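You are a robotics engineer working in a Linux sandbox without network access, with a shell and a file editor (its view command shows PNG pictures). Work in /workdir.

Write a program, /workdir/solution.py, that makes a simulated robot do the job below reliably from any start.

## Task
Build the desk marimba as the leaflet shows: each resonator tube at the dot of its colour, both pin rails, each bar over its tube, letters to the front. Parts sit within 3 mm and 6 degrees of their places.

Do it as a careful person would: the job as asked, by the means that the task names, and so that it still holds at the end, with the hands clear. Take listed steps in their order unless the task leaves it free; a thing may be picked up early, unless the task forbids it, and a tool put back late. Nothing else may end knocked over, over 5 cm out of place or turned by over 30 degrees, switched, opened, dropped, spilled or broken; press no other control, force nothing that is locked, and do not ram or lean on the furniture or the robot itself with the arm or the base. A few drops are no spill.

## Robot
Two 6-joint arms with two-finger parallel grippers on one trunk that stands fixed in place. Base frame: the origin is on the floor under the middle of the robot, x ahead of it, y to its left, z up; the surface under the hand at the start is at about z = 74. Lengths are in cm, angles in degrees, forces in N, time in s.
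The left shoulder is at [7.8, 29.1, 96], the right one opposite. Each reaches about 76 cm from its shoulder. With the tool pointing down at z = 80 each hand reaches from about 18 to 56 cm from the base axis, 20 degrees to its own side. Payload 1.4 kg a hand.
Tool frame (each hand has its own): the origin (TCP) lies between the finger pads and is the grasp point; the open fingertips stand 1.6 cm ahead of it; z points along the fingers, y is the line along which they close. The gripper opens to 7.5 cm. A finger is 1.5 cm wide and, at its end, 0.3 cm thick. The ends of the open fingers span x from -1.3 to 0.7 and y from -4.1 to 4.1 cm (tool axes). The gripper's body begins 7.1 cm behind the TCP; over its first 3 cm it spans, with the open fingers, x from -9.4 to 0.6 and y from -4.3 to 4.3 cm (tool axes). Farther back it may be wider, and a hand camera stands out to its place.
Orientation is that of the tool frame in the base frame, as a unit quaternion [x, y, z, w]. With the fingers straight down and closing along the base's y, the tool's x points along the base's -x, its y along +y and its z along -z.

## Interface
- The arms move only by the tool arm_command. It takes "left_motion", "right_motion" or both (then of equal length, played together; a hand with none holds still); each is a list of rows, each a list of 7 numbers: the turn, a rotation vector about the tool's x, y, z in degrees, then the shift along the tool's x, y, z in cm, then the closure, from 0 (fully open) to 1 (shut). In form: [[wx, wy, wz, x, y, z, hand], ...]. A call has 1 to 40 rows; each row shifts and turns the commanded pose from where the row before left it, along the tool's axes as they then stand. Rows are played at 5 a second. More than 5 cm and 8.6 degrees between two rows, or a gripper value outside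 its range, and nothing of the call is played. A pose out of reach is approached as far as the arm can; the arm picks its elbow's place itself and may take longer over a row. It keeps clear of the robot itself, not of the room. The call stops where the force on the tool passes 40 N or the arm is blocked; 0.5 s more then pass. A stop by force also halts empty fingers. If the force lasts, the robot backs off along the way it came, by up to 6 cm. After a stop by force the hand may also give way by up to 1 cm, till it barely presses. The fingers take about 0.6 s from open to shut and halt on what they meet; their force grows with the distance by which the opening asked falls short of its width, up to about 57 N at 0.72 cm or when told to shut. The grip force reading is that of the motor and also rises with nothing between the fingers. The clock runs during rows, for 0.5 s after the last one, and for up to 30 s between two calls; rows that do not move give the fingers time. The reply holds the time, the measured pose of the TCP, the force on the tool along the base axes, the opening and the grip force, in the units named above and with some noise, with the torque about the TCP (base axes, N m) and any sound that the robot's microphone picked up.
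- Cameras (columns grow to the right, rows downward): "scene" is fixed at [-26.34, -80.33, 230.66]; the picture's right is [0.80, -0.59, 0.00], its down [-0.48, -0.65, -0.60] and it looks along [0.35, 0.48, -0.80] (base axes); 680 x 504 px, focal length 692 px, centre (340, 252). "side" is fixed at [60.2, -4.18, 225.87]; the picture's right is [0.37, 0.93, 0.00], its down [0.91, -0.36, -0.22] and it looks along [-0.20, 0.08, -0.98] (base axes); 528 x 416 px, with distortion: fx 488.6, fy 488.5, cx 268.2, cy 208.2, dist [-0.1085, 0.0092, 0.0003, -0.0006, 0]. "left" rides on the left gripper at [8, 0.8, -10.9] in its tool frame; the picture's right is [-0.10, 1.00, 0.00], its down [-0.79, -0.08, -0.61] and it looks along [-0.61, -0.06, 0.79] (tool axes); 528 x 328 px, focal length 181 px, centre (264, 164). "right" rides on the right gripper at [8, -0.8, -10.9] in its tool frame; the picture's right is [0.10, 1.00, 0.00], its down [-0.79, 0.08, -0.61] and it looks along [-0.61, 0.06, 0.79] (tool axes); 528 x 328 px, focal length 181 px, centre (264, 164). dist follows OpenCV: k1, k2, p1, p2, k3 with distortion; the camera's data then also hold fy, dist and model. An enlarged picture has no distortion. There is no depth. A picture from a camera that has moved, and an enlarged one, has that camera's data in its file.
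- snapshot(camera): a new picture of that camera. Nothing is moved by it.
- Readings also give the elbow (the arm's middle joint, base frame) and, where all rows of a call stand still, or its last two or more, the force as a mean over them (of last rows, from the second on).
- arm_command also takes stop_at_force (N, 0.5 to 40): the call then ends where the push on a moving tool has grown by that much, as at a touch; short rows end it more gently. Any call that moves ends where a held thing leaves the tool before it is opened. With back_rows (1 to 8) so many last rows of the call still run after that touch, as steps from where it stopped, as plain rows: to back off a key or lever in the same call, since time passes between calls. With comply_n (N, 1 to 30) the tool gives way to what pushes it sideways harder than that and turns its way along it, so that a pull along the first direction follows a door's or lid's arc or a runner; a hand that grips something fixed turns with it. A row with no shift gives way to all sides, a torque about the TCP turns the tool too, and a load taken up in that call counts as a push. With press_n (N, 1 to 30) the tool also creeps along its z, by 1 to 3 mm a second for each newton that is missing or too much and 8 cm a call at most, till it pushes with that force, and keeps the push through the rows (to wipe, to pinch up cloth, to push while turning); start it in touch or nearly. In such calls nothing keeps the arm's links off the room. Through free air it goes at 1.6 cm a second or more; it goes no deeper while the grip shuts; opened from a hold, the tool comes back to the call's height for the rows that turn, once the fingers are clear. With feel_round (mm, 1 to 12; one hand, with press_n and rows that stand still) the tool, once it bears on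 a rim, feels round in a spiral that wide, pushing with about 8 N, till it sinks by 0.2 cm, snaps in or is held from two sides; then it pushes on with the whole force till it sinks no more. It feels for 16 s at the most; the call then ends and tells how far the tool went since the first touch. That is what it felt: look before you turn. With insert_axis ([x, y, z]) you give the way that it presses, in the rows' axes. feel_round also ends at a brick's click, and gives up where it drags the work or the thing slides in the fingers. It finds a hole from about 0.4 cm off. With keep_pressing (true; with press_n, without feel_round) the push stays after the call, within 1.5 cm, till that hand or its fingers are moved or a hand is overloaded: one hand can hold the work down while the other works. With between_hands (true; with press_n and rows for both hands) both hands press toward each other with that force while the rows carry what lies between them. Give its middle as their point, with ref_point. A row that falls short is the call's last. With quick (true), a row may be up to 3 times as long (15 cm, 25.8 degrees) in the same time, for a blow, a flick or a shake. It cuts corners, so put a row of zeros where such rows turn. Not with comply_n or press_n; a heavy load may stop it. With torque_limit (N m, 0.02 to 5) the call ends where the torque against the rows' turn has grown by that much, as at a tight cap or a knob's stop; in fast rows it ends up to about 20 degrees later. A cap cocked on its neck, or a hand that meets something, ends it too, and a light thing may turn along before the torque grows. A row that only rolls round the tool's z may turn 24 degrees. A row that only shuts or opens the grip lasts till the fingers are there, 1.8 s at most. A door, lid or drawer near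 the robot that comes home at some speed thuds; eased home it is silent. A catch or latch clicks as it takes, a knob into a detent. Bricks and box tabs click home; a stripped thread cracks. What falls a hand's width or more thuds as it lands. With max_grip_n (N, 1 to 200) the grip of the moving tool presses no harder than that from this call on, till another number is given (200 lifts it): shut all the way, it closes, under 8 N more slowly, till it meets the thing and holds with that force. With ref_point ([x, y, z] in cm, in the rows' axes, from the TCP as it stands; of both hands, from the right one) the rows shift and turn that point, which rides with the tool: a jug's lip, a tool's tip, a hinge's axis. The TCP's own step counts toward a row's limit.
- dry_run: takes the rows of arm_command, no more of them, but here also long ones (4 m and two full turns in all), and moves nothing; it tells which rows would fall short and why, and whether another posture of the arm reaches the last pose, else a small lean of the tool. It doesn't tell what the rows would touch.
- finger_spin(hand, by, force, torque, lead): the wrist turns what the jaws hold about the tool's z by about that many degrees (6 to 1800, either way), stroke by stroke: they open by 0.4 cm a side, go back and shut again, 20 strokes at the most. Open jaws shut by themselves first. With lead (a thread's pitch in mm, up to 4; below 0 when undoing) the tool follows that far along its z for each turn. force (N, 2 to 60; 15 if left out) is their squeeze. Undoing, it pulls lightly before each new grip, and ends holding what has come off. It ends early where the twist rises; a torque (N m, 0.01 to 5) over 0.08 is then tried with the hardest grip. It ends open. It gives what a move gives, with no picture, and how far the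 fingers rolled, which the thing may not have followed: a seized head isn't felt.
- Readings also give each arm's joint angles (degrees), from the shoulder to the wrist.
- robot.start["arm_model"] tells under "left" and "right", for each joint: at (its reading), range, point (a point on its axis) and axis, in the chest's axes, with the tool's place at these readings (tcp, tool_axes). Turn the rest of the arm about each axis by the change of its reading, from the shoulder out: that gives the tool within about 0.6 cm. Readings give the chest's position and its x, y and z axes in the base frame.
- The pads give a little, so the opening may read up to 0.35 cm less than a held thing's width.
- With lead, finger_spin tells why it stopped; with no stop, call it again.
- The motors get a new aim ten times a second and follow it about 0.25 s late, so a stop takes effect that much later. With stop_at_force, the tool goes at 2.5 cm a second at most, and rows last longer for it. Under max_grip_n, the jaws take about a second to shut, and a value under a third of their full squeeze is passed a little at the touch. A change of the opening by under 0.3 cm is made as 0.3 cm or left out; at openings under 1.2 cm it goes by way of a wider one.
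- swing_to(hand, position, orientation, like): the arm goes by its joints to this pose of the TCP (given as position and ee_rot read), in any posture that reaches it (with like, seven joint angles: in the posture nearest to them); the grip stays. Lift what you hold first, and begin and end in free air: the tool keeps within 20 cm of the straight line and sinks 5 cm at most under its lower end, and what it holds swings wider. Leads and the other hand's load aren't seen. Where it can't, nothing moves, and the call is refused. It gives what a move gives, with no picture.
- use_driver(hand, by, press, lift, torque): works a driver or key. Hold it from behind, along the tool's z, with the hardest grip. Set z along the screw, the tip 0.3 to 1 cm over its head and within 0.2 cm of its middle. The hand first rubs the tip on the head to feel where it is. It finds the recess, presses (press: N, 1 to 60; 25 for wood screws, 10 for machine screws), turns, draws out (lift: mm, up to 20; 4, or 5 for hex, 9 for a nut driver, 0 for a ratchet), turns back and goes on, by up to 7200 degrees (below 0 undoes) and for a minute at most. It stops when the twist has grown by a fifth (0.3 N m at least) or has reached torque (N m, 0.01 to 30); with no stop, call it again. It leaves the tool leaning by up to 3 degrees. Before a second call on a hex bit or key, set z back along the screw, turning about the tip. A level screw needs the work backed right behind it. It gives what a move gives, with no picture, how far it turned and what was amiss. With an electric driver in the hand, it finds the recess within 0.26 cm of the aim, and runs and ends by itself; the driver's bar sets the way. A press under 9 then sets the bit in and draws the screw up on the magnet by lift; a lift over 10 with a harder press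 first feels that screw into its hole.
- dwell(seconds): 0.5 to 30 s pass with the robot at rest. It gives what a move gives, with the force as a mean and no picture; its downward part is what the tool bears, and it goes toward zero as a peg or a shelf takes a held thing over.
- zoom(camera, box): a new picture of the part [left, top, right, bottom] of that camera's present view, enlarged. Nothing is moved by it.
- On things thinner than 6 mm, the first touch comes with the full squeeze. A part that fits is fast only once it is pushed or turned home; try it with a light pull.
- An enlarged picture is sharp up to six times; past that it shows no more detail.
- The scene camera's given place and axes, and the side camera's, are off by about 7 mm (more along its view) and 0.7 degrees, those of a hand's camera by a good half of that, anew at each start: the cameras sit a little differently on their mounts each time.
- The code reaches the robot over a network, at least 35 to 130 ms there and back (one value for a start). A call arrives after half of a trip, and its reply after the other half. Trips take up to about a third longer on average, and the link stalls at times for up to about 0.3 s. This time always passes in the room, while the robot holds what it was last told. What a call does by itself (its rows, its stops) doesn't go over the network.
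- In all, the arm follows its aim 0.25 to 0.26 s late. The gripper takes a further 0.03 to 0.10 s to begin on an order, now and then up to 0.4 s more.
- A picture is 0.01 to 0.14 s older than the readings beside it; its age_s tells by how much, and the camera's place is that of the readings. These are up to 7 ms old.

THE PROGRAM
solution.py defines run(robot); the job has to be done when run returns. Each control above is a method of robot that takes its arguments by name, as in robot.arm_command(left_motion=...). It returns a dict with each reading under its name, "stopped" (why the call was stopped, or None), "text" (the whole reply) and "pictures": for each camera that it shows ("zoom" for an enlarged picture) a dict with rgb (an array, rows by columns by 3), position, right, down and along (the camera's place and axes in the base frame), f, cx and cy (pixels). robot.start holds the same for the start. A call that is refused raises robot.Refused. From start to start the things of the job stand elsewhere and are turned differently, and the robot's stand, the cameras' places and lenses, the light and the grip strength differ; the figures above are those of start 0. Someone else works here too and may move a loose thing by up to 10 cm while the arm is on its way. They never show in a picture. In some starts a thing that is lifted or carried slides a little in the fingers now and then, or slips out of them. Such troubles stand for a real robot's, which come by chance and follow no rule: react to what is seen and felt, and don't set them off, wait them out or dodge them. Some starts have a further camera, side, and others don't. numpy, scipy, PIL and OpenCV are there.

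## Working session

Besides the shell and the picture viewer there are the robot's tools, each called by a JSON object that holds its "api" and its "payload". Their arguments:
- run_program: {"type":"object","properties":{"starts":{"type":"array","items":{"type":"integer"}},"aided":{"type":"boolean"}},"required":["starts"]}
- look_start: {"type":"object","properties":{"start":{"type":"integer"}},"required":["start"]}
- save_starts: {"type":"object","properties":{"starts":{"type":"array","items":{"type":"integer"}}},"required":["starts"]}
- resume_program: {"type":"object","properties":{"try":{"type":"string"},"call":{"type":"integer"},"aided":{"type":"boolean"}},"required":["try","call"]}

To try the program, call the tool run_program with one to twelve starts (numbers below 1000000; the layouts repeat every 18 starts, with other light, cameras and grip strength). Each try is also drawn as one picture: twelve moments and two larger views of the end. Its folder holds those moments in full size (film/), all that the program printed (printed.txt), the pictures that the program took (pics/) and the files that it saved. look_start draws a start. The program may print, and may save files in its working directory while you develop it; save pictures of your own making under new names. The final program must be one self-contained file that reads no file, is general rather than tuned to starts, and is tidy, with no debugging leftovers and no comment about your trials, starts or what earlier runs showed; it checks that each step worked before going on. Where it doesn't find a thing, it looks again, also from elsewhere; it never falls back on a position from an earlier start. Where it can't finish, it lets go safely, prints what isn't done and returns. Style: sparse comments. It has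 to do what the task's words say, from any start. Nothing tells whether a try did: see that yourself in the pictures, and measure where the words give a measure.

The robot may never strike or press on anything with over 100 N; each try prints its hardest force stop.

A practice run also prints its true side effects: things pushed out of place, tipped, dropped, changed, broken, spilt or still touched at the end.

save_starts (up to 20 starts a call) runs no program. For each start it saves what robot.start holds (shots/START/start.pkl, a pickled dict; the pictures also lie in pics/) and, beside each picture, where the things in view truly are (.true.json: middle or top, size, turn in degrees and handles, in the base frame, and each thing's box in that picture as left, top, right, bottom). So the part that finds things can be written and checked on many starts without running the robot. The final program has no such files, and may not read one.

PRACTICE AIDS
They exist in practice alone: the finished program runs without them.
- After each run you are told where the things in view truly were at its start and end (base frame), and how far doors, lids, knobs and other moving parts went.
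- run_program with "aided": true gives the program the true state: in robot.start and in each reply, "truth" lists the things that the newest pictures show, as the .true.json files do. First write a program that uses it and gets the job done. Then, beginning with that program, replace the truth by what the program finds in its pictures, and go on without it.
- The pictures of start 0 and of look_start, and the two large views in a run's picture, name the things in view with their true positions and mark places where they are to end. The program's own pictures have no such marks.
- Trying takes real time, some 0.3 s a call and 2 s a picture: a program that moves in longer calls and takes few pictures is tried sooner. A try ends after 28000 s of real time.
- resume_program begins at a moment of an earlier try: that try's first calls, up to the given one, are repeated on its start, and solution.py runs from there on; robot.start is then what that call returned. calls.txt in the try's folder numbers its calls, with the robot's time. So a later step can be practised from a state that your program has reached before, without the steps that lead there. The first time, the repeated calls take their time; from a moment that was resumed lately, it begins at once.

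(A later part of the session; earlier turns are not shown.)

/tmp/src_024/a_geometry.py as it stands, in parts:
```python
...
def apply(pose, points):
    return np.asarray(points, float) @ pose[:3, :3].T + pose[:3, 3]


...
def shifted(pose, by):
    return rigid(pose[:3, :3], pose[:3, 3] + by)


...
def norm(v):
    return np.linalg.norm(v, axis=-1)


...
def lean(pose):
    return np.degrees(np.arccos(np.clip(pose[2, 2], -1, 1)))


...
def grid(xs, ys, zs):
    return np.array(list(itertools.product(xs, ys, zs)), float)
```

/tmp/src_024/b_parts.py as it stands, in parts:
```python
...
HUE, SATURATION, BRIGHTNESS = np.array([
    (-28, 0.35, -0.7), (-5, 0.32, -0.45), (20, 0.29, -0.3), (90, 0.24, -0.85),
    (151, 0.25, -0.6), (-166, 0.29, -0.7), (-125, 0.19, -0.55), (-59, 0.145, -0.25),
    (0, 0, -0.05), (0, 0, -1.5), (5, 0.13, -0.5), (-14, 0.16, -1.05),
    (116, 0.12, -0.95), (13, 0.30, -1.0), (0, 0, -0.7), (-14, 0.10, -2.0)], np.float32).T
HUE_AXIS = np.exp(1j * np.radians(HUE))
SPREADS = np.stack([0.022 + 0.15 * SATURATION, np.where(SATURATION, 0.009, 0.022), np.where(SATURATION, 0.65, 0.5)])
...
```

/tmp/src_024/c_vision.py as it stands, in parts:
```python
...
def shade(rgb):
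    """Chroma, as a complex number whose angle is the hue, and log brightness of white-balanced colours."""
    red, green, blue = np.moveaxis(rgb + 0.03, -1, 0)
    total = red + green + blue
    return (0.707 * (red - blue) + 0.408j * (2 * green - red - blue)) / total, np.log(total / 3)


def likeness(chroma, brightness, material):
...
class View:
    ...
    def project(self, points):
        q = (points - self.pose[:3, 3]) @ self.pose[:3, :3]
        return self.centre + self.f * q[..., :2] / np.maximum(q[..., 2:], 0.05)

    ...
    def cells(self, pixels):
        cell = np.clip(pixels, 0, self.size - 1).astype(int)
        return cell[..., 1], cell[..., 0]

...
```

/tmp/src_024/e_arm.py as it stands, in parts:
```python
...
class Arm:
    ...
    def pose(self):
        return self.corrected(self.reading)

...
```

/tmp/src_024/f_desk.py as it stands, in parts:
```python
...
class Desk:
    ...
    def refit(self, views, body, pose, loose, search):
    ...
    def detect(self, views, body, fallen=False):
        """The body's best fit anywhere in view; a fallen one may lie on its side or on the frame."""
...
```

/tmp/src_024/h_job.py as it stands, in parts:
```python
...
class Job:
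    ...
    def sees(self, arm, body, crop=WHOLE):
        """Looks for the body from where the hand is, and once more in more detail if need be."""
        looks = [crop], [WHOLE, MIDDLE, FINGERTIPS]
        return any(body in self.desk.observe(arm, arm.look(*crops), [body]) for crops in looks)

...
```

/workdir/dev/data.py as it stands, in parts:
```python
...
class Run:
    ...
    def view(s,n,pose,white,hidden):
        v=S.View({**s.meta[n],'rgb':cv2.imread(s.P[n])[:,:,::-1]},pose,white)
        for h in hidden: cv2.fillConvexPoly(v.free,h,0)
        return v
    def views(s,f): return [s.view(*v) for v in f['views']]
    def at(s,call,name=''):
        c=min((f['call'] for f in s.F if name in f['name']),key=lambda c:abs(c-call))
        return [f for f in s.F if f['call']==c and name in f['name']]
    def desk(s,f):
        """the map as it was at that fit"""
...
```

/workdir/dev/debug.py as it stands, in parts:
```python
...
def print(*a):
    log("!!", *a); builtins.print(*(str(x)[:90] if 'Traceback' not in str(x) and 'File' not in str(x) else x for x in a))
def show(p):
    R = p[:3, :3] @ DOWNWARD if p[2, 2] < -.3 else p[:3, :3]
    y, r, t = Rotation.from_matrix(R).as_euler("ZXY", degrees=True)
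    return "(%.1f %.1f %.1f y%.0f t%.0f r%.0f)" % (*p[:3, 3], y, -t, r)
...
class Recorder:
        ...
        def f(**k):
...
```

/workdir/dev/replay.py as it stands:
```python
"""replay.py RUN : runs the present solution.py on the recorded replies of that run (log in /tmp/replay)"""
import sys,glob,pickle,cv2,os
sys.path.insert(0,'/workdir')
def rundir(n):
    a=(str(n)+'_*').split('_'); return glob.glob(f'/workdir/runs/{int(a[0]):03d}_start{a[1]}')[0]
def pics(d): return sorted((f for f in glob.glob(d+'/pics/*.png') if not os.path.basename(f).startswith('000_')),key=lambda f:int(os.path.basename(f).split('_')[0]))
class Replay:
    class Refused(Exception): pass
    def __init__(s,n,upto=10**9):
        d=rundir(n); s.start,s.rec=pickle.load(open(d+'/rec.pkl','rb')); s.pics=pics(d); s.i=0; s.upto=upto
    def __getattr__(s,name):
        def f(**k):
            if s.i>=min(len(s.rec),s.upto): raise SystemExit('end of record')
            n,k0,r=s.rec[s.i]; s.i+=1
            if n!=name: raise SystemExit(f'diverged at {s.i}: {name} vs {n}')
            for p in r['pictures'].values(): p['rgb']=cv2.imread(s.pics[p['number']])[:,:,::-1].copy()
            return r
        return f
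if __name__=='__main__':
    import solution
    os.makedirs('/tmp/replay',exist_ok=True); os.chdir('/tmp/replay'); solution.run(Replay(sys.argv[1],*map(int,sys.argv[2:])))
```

View /tmp/a.png

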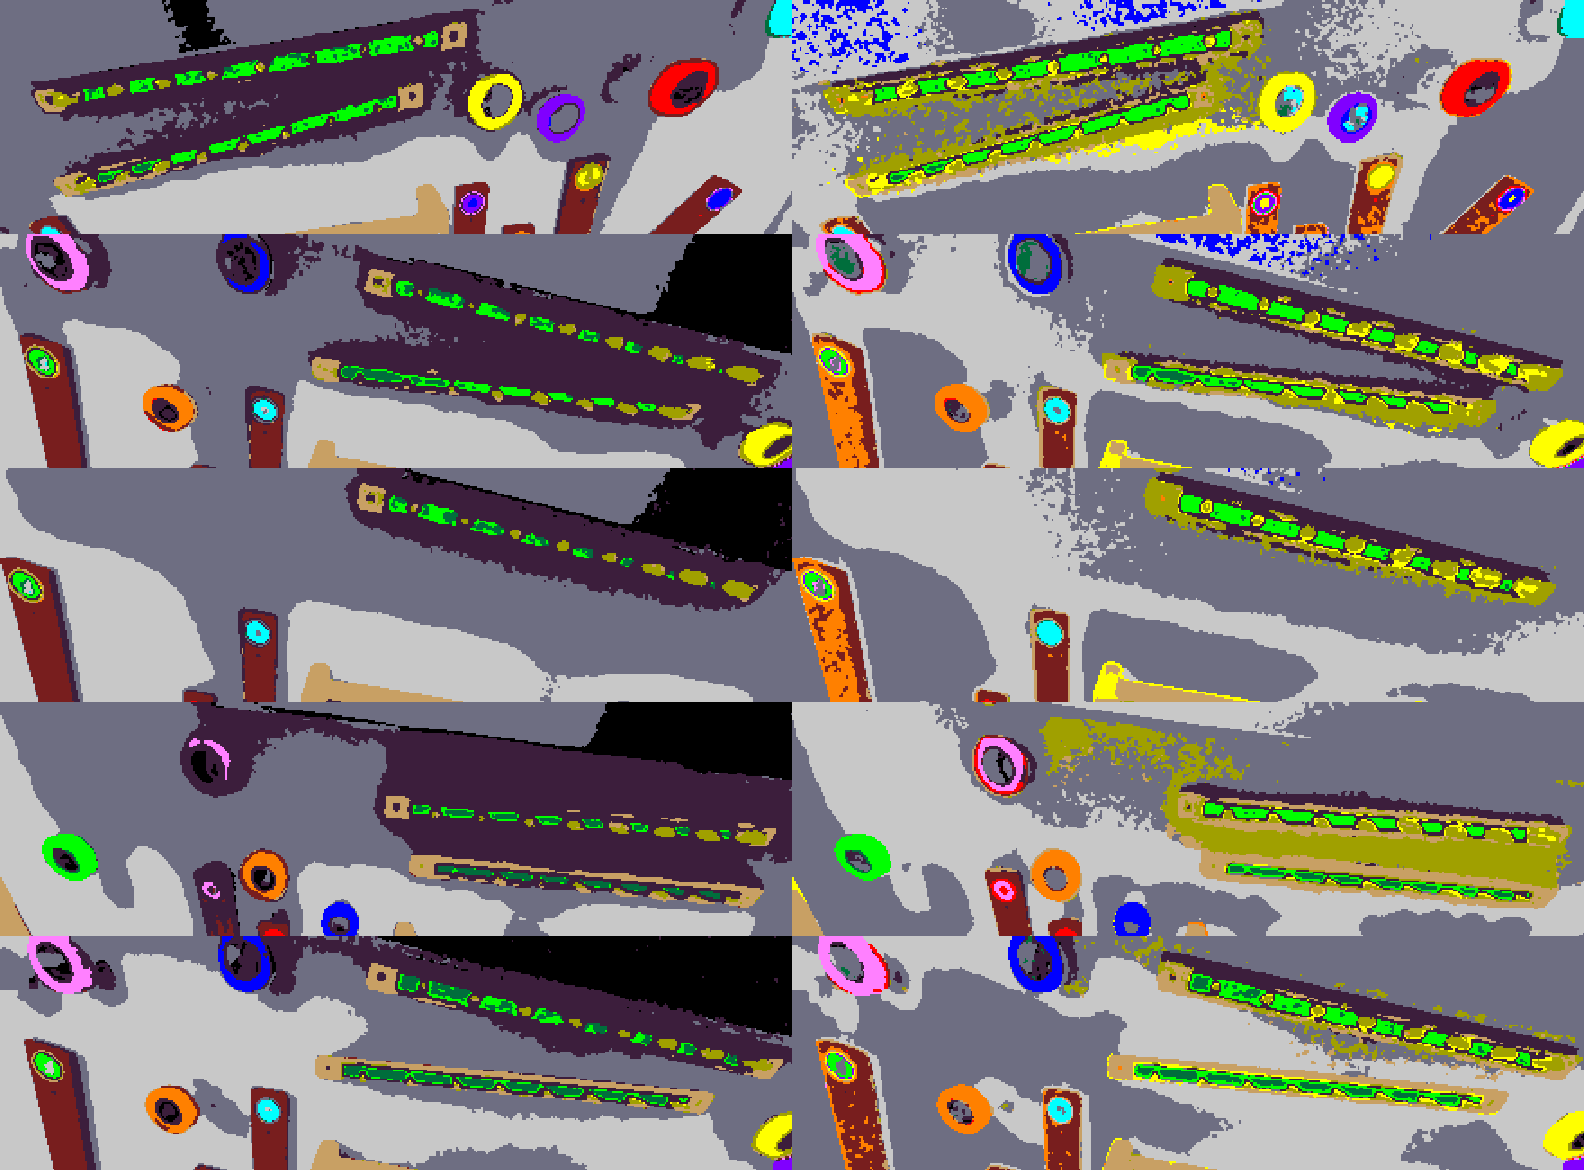

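```bash
cd /workdir && cat dev/ed.py; cat > /tmp/r4.py <<'E'
exec(open('/workdir/dev/data.py').read())
from multiprocessing import Pool
def variant(v,k):
    sh=S.shade(cv2.GaussianBlur(v.rgb,(0,0),0.7)); like=np.stack([S.likeness(*sh,m) for m in range(16)])
    s=like/(like.sum(0)+1e-4)
    if k>=1: s[S.FELT]+=s[3]
    if k==2: s[S.WOOD]+=0.3*s[S.BORE]
    if k==3: s[S.WOOD]+=0.2*s[S.BORE]; s[S.FELT]+=0.2*s[S.BORE]
    v.__dict__['shares']=s
def one(a):
    S.FAIR=.5
    run,c=a; R=Run(run); f=R.at(c,'frame')[0]; out=f'{run} {f["call"]}'
    for k in range(1,4):
        V=R.views(f); D,_=R.desk(f); variant(V[0],k)
        free=[r for r in D.rails if not r.seated]; out+=f' | {k}:'
        for b in free: b.pose=None
        for b in free:
            x=D.detect(V,b)
            if x: b.pose=x.pose; out+=f' {x.quality:.2f}/{x.count}/{x.score:.0f}@{x.pose[0,3]:.0f},{x.pose[1,3]:.0f}'
    return out
for o in Pool(2).map(one,[('30_4021',c) for c in (28,32,36,41,66,71,465,470,474,479)]+[(r,c) for r in ('30_1861','30_2119') for c in (28,32,36,41)],1): print(o)
E
time python3 /tmp/r4.py
```

```text
def sub(f,*pairs):
    import glob
    f=glob.glob('/workdir/src/'+f+'_*.py')[0] if len(f)==1 else f
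    s=open(f).read()
    for a,b in zip(pairs[::2],pairs[1::2]):
        if isinstance(a,tuple):
            i=s.index(a[0]); j=s.index(a[1],i) if a[1] else len(s); s=s[:i]+(b[:-len(a[1])] if a[1] and b.endswith(a[1]) else b)+s[j:]
        else:
            assert a in s,a; s=s.replace(a,b)
    open(f,'w').write(s)
30_4021 28 | 1: | 2: 0.67/893/163@18,4 | 3: 0.67/893/163@18,4 0.58/751/71@24,0
30_4021 32 | 1: 0.67/577/126@27,-1 | 2: 0.67/577/126@27,-1 | 3: 0.65/582/112@27,-1
30_4021 36 | 1: 0.71/1509/254@18,3 0.71/1045/212@23,-1 | 2: 0.71/1509/254@18,3 0.71/1045/212@23,-1 | 3: 0.71/1509/254@18,3 0.71/1045/212@23,-1
30_4021 41 | 1: 0.71/983/222@24,1 | 2: 0.71/983/222@24,1 0.62/1342/156@19,5 | 3: 0.71/983/222@24,1 0.61/1343/143@19,5
30_4021 66 | 1: | 2: | 3: 0.59/996/94@18,4
30_4021 71 | 1: | 2: 0.61/613/87@25,-1 | 3: 0.61/613/87@25,-1
30_4021 465 | 1: | 2: | 3:
30_4021 470 | 1: | 2: | 3:
30_4021 474 | 1: 0.73/1496/281@18,3 | 2: 0.73/1496/281@18,3 | 3: 0.73/1496/281@18,3
30_4021 479 | 1: | 2: | 3: 0.65/1359/188@19,5
30_1861 28 | 1: 0.72/801/193@24,1 | 2: 0.72/801/193@24,1 | 3: 0.72/801/193@24,1 0.63/895/119@18,4
30_1861 32 | 1: 0.81/626/237@26,-1 | 2: 0.78/609/210@26,-1 | 3: 0.81/626/237@26,-1
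30_1861 36 | 1: 0.86/1008/360@23,-1 0.71/1498/255@18,3 | 2: 0.86/1008/360@23,-1 0.71/1498/255@18,3 | 3: 0.86/1008/360@23,-1 0.71/1498/255@18,3
30_1861 41 | 1: 0.85/1030/359@24,1 0.77/1374/355@19,5 | 2: 0.85/1030/359@24,1 0.77/1269/335@19,5 | 3: 0.85/1030/359@24,1 0.77/1269/335@19,5
30_2119 28 | 1: 0.76/762/229@27,12 | 2: 0.76/762/229@27,12 0.56/1014/62@22,8 | 3: 0.76/762/229@27,12 0.57/938/66@22,8
30_2119 32 | 1: 0.71/537/137@21,6 0.63/414/81@26,10 | 2: 0.71/537/137@21,6 0.65/416/91@26,10 | 3: 0.70/537/132@21,6 0.65/416/91@26,10
30_2119 36 | 1: 0.81/922/292@26,10 0.70/1275/213@21,6 | 2: 0.81/922/292@26,10 0.70/1275/213@21,6 | 3: 0.80/930/295@26,10 0.71/1265/217@21,6
30_2119 41 | 1: 0.77/794/253@26,11 | 2: 0.77/794/253@26,11 0.66/1110/179@21,8 | 3: 0.77/794/253@26,11 0.66/1115/176@21,8
real	1m27.793s
user	2m29.671s
sys	0m0.600s
```

```bash
cd /workdir && cat > /tmp/r5.py <<'E'
exec(open('/workdir/dev/data.py').read())
from multiprocessing import Pool
runs=['30_4021','30_2119','30_1912','30_1861','30_1849']+[f'22_{n}' for n in (100,101,103,105,106,108,110,115)]
def one(run):
    R=Run(run); out=[]; seen=set()
    for f in sorted(R.F,key=lambda f:-f['q']):
        if 'rail' in f['name'] and f['q']>.68 and f['n']>500 and S.lean(f['pose'])<20 and (f['call'],f['name']) not in seen:
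            seen.add((f['call'],f['name']))
            for vv in f['views']:
                v=R.view(*vv)
                if v.f<250: continue
                for m,pts in ((0,S.grid(4.1*np.arange(-3,4),[0],[1.62])),(1,S.grid((-18.2,-16.9,16.9,18.2),[0],[1.4]))):
                    px=v.project(S.apply(f['pose'],pts)); px=px[v.sees(px)]
                    if len(px)>1:
                        ch,br=S.shade(np.median(cv2.blur(v.rgb,(3,3))[v.cells(px)],0)); out.append((m,br,np.degrees(np.angle(ch)),abs(ch)))
    return out
O=np.array(sum(Pool(2).map(one,runs,1),[]))
for m in (0,1):
    for lo in np.arange(-2.8,.4,.3):
        x=O[(O[:,0]==m)&(O[:,1]>lo)&(O[:,1]<=lo+.3)]
        if len(x)>2: print(m,'%.1f'%lo,len(x),np.percentile(x[:,2],(10,50,90)).round(),np.percentile(x[:,3],(10,50,90)).round(3))
E
time python3 /tmp/r5.py
```

```text
0 -2.2 3 [ 87.  98. 103.] [0.15 0.18 0.18]
0 -1.9 14 [ 99. 106. 112.] [0.14 0.17 0.18]
0 -1.6 23 [100. 111. 113.] [0.14 0.15 0.17]
0 -1.3 110 [110. 114. 120.] [0.12 0.13 0.14]
0 -1.0 356 [115. 120. 123.] [0.11 0.12 0.14]
0 -0.7 141 [120. 122. 127.] [0.12 0.12 0.14]
1 -1.0 12 [ 7.  9. 14.] [0.13 0.15 0.17]
1 -0.7 54 [ 5.  8. 15.] [0.08 0.13 0.14]
1 -0.4 286 [ 4.  7. 12.] [0.1  0.12 0.13]
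1 -0.1 258 [ 5. 10. 13.] [0.09 0.1  0.12]
1 0.2 13 [12. 15. 16.] [0.08 0.08 0.09]
real	0m7.893s
user	0m9.061s
sys	0m0.746s
```

```bash
cd /workdir && cat > /tmp/r6.py <<'E'
exec(open('/workdir/dev/data.py').read())
from multiprocessing import Pool
runs=['30_4021','30_2119','30_1861','30_1912']+[f'22_{n}' for n in (100,103,115)]
def setm(m,h,s,b,sp):
    S.HUE[m],S.SATURATION[m],S.BRIGHTNESS[m]=h,s,b; S.HUE_AXIS[m]=np.exp(1j*np.radians(h)); S.SPREADS[:,m]=sp
W0=(5,.13,-.5,(.0415,.009,.65)); F0=(116,.12,-.95,(.04,.009,.65))
VAR=[(F0,W0),((113,.15,-1.2,(.04,.016,.8)),W0),((113,.15,-1.2,(.04,.016,.8)),(8,.13,-.5,(.04,.012,.8))),((113,.15,-1.2,(.04,.016,1.0)),(8,.13,-.5,(.04,.012,1.1)))]
def one(run):
    R=Run(run); out=[]; seen=set()
    for f in sorted(R.F,key=lambda f:-f['q']):
        if 'rail' in f['name'] and f['q']>.55 and f['n']>300 and S.lean(f['pose'])<20 and (f['call'],f['name']) not in seen:
            seen.add((f['call'],f['name']))
            if len(seen)%2 and f['q']>.8: continue
            V=R.views(f); D,b=R.desk(f); b.seated=False; row=[]
            for F,W in VAR:
                setm(S.FELT,*F); setm(S.WOOD,*W); x=D.refit(V,b,S.shifted(f['pose'],(.2,.2,0)),(4,4,5,1.5,1.5,1),.6)
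                row+=[x.quality,S.norm((x.pose-f['pose'])[:3,3])]
            out.append(row)
    out=np.array(out); return run,len(out),np.percentile(out[:,::2],(0,15,50),axis=0).round(2).tolist(),np.percentile(out[:,1::2],80,axis=0)
for o in Pool(2).map(one,runs,1): print(*o)
E
time python3 /tmp/r6.py; dev/lg 30_1861 378 400 260; dev/lg 30_1861 425 450 260
```

```text
30_4021 23 [[0.59, 0.61, 0.6, 0.59], [0.74, 0.74, 0.75, 0.75], [0.85, 0.85, 0.85, 0.85]] [0.07 0.09 0.08 0.08]
30_2119 30 [[0.48, 0.55, 0.59, 0.48], [0.69, 0.68, 0.65, 0.66], [0.76, 0.77, 0.76, 0.75]] [0.1  0.06 0.05 0.06]
30_1861 35 [[0.54, 0.53, 0.51, 0.54], [0.65, 0.67, 0.66, 0.66], [0.82, 0.83, 0.83, 0.82]] [0.08 0.08 0.07 0.08]
30_1912 25 [[0.64, 0.65, 0.6, 0.61], [0.66, 0.69, 0.68, 0.66], [0.77, 0.77, 0.77, 0.77]] [0.05 0.04 0.05 0.04]
22_100 23 [[0.48, 0.46, 0.48, 0.5], [0.81, 0.8, 0.8, 0.79], [0.88, 0.88, 0.87, 0.87]] [0.02 0.02 0.04 0.02]
22_103 31 [[0.66, 0.67, 0.63, 0.57], [0.76, 0.76, 0.75, 0.76], [0.85, 0.85, 0.86, 0.86]] [0.05 0.03 0.04 0.03]
22_115 21 [[0.64, 0.65, 0.64, 0.63], [0.74, 0.75, 0.74, 0.73], [0.79, 0.82, 0.8, 0.81]] [0.04 0.04 0.03 0.02]
381 sits red tube .83/102 1 [.06 .06 .01]
381 sits orange tube .89/77 1 [.05 -.02 -.1]
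381 sits yellow tube .95/143 1 [.06 .12 -.]
381 sits green tube .85/135 1 [.09 -.08 .01]
381 sits teal tube .84/114 1 [.05 .06 -.1]
381 sits blue tube .86/133 1 [.12 .09 .06]
381 sits purple tube .82/78 1 [.04 -. .04]
381 sits pink tube .85/84 1 [-.03 -.07 .03]
381 ===== rear rail
381 plan rear rail 0 left (18.8 9.5 77.9 y-4 t-0 r0) makeshift 0 totals [8.24]
382 travel left (23.6 9.5 88.7 y-4 t-0 r0) off [-.04 .16 -.1] [-42. 11. 115. 55. -1. -40.]
383 missed rear rail
383 observe left level [-.15 -.42 .11] | frame .81/313 [.14 -.28 .02] | front rail .92/323 [.18 -.3 .04] | purple bar .80/38 [.33 -.14 -.36] | orange bar .88/37 [-.44 -.08 -.39]
386 missed rear rail
386 observe left level [-.04 .06 -.08] | frame .87/959 [.23 -.5 .] | front rail .92/1090 [.27 .15 .07] | purple bar .94/143 [.14 -.96 -.14] | orange bar .93/96 [-.26 -.92 -.16]
386 !! rear rail: the rear rail is not where it was
387 travel left (23.6 9.7 88.8 y-2 t-0 r1) off [.15 -.12 -.08] [-42. 11. 115. 55. -1. -40.]
388 travel left (26.0 12.0 98.0 y-0 t-0 r0) off [.21 -.09 -.06] [-35. 7. 98. 75. -2. -35.]
391 observe left level [-.17 -.03 -.] | frame .80/1602 [.07 -.22 -.03] | front rail .83/1022 [.31 .81 .14] | purple bar .80/110 [.47 -1.3 -.15] | orange bar .92/99 [.09 -.96 -.34] | yellow bar 1.00/198 [-.16 -1.23 -.36] | rear rail .76/1502 [.24 -.38 .03]
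391 plan rear rail 0 right (18.1 -1.1 77.9 y0 t-0 r0) makeshift 0 totals [10.75]
392 travel left (26.0 38.0 98.0 y-0 t-0 r0) off [-.24 -.04 .1] [19. -4. 110. 74. -1. 18.]
393 travel right (24.6 -1.1 88.7 y0 t-0 r0) off [.25 -.35 -.13] [50. 22. 100. 56. 1. 50.]
394 missed purple bar
394 observe right level [-.02 -.22 .04] | rear rail .80/570 [-.39 -1.06 .15] | frame .79/331 [-.02 -.22 -.03] | front rail .91/384 [-.22 -.26 .02] | teal bar 1.00/77 [-.31 -.9 -.39]
394 pick 4.0 off [1.02 2.44 -8.96] [-.51 -.3 4.38] change [.61 2.1 .] [. . 4.06]
396 missed purple bar
396 observe right level [.12 .08 -.04] | rear rail .82/469 [-.76 -.76 .3] | frame .74/323 [-.19 -.16 -.02] | front rail .92/540 [-.14 .17 .] | teal bar 1.00/81 [.3 -.42 -.11]
396 pick 1.7 off [.05 4.21 -2.61] [-.25 .1 -.52] change [.51 6.36 .] [. . 4.31]
396 plan rear rail 0 left (18.1 13.5 77.9 y-4 t-0 r0) makeshift 0 totals [10.95]
397 travel right (26.0 -38.0 98.0 y-0 t-0 r0) off [-.02 .16 -.28] [-18. -6. 112. 72. -. -17.]
398 travel left (24.6 13.5 88.7 y-4 t-0 r0) off [-.36 .2 .02] [-36. 6. 120. 53. -2. -30.]
399 missed rear rail
399 observe left level [.04 -.1 .02] | frame .80/336 [.19 -.18 -.02] | front rail .85/314 [.2 -.48 .1] | orange bar .94/32 [-.23 -.34 -.25] | yellow bar 1.00/84 [-.36 -.79 -.22]
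427 grip .90/838 [.06 -. -.] [. . -.]
427 offsets .89/1474 [-.04 -.08 .27] [-.03 .08 .17] [.11 .15 .25] [.4 -.1 -.3]
430 grip .91/816 [.09 -. -.03] [-. . .]
430 offsets .94/1436 [-.03 -.1 -.67] [-.02 . -.7] [.11 .06 .18] [1.1 -.3 .4]
433 grip .89/800 [-.22 -.01 .01] [. -.01 .01]
433 offsets .94/1401 [.02 -.09 -1.61] [.03 .01 -1.59] [-.31 -.04 .17] [-.8 -.5 .7]
437 sits rear rail .89/855 0 [-.06 -.01 .2] [.01 -.01 .18]
437 ===== rear rail seated
437 ===== front rail
437 plan front rail 0 right (23.2 -.6 77.9 y6 t-0 r0) makeshift 0 totals [1.09]
438 travel left (26.0 38.0 98.0 y-0 t-0 r0) off [.03 .07 .02] [19. -4. 110. 73. -1. 18.]
439 travel right (23.2 -.6 89.7 y6 t-0 r0) off [-.6 -.22 .03] [54. 20. 100. 58. 2. 46.]
440 missed purple bar
440 observe right level [.07 -.24 -.01] | front rail .95/347 [-.13 -.25 .05] | frame .84/280 [-.13 -.41 -.01] | teal bar 1.00/79 [.2 -.44 -.26]
440 pick 4.0 off [.12 2.08 -10.16] [-.23 -.47 5.5] change [.27 1.9 .] [. . 4.02]
442 missed purple bar
442 observe right level [-.02 -.06 -.02] | front rail .97/504 [-.22 -.04 .02] | teal bar .99/83 [.24 -.56 -.1]
442 pick 1.7 off [-.13 -.08 -2.5] [-.27 -.15 -.21] change [.44 1.99 .] [. . 4.15]
444 observe right level [-.39 .65 .06] | front rail .98/602 [-.02 .06 .]
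444 pick 1.7 off [.05 .16 .06] [.29 .67 -.15] change [.44 2.08 .] [. . 4.19]
445 at [-.07 -. .05] [-.5 -.5 1.7]
446 gap 4.42 [-1.5 -2.1 2.4]
449 grip .94/851 [.31 .3 -.16] [-.04 .1 -.12]
449 destination direct -1.4 best .4
450 travel right (32.5 1.8 92.2 y-0 t-0 r-0) off [.12 .17 .36] [45. 37. 67. 73. 1. 46.]
real	1m10.900s
user	2m8.347s
sys	0m0.271s
```

```bash
cd /workdir && dev/lg 30_1861 399 416 260; python3 dev/ov.py 30_1861 3 1.05 "383:rear:0" "386:rear:1" "394:rear:0" "396:rear:0" "399:rear:0" "402:rear:1"; python3 - <<'E'
exec(open('/workdir/dev/data.py').read())
R=Run('30_1861')
for c in (383,386,396,399):
    print(c,*[f"{f['q']:.2f}/{f['n']} {S.show(f['pose'])[:22]};" for f in R.at(c,'rear')])
E
```

```text
399 missed rear rail
399 observe left level [.04 -.1 .02] | frame .80/336 [.19 -.18 -.02] | front rail .85/314 [.2 -.48 .1] | orange bar .94/32 [-.23 -.34 -.25] | yellow bar 1.00/84 [-.36 -.79 -.22]
402 observe left level [.08 .07 .03] | rear rail .66/1126 [.34 -.99 .08] | frame .84/1009 [.07 -.26 -.06] | front rail .86/952 [.37 .03 .08] | orange bar .95/98 [-.41 -.78 -.13] | yellow bar 1.00/211 [-.5 -.84 -.22]
402 pick 4.0 off [1.35 -6.62 -9.08] [.04 -.13 -5.67] change [-.17 -6.42 .] [. . -4.23]
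402 plan rear rail 0 left (17.8 7.1 77.9 y0 t-0 r0) makeshift 0 totals [12.24]
403 travel left (25.0 7.1 88.7 y0 t-0 r0) off [.49 -.15 .05] [-43. 15. 109. 54. -2. -43.]
404 observe left level [.07 -.22 .05] | rear rail .69/627 [.38 -1.73 .05] | frame .80/369 [.02 -.16 -.02] | front rail .88/362 [.18 -.14 .05] | purple bar .96/44 [.11 -.42 -.38] | orange bar .94/49 [-.74 -.14 -.39]
404 pick 4.0 off [.13 .03 -9.11] [-.76 .6 -.] change [.13 -.12 .] [. . .07]
406 observe left level [-.13 .09 -.05] | rear rail .65/852 [.34 -1.71 .05] | front rail .93/460 [.23 -.17 .06] | frame .84/341 [-.02 -.07 -.04] | purple bar .96/43 [-.32 -.91 -.2] | orange bar .94/53 [-.57 -.43 -.18]
406 pick 1.7 off [.5 -.17 -2.5] [.39 -.63 .29] change [.18 -.19 .] [. . -.23]
408 observe left level [-.18 .5 .06] | rear rail .96/590 [-.13 -.27 .06] | front rail .95/544 [.17 .16 -.03] | purple bar .99/70 [-.13 -1.1 .02]
408 pick 1.7 off [-.11 -. .03] [.42 .61 .64] change [.16 -.17 .] [. . -.22]
411 at [-.01 .02 -.03] [-.8 . .5]
412 gap 4.42 [-.4 1.2 -.3]
414 travel left (18.7 6.7 91.2 y2 t0 r-1) off [.08 -.03 .07] [-52. 5. 115. 59. -2. -53.]
416 grip .86/840 [.11 -.33 -.04] [.04 -.27 .3]
416 destination direct .7 best .5
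383 0.19/301 (18.1 5.7 72.9 y-90 t3; 0.29/371 (18.1 5.9 73.4 y-89 t-; 0.20/345 (18.4 6.4 73.6 y-93 t0; 0.22/459 (18.1 5.6 73.0 y-90 t3; 0.93/328 (23.5 -0.6 74.2 y-84 t; 0.64/349 (23.0 3.5 74.2 y-84 t0; 0.66/320 (23.9 -4.7 74.2 y-84 t; 0.00/0 (47.1 0.0 74.0 y-137 t; 0.51/400 (18.0 2.9 74.1 y-89 t0; 0.42/426 (18.0 6.9 74.1 y-89 t0; 0.40/456 (18.1 -1.4 74.2 y-89 t;
386 0.07/950 (18.5 5.3 73.3 y-92 t-; 0.18/590 (17.7 5.8 72.8 y-90 t3; 0.05/863 (18.3 6.0 74.1 y-94 t2; 0.38/638 (18.1 3.8 71.6 y-89 t-; 0.14/796 (18.1 8.0 71.5 y-89 t-; 0.21/768 (18.3 -0.6 71.0 y-89 t; 0.92/1101 (23.3 -0.5 74.0 y-84 t; 0.74/1152 (22.8 3.6 74.0 y-84 t-; 0.76/1023 (23.7 -4.6 74.0 y-84 t; 0.62/705 (17.8 2.9 74.0 y-89 t-; 0.46/736 (17.7 7.1 74.2 y-89 t0; 0.46/676 (17.8 -1.2 74.2 y-89 t;
396 0.77/468 (17.6 5.2 74.2 y-94 t0; 0.82/469 (17.9 9.2 74.3 y-94 t1; 0.74/448 (18.1 13.4 74.2 y-94 t; 0.82/467 (17.6 5.2 74.3 y-94 t0;
399 0.37/579 (17.9 11.1 74.0 y-89 t; 0.33/578 (17.9 15.2 74.1 y-90 t; 0.36/530 (17.9 7.0 74.0 y-90 t1; 0.51/470 (17.9 3.0 74.1 y-89 t-; 0.37/467 (17.9 -1.1 74.3 y-90 t; 0.20/524 (17.9 10.5 74.0 y-90 t; 0.13/472 (17.7 8.5 74.1 y-91 t1; 0.41/576 (17.9 11.1 74.1 y-89 t; 0.32/585 (17.9 15.2 74.1 y-90 t; 0.42/483 (17.9 7.1 74.2 y-89 t-; 0.85/320 (23.4 -0.4 74.1 y-84 t; 0.64/324 (23.1 3.5 73.9 y-84 t0; 0.59/305 (23.9 -4.6 74.0 y-84 t; 0.58/505 (18.0 3.0 74.1 y90 t1 ; 0.39/533 (18.0 -1.3 74.1 y90 t-; 0.44/543 (17.9 7.2 74.5 y91 t1 ;
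```

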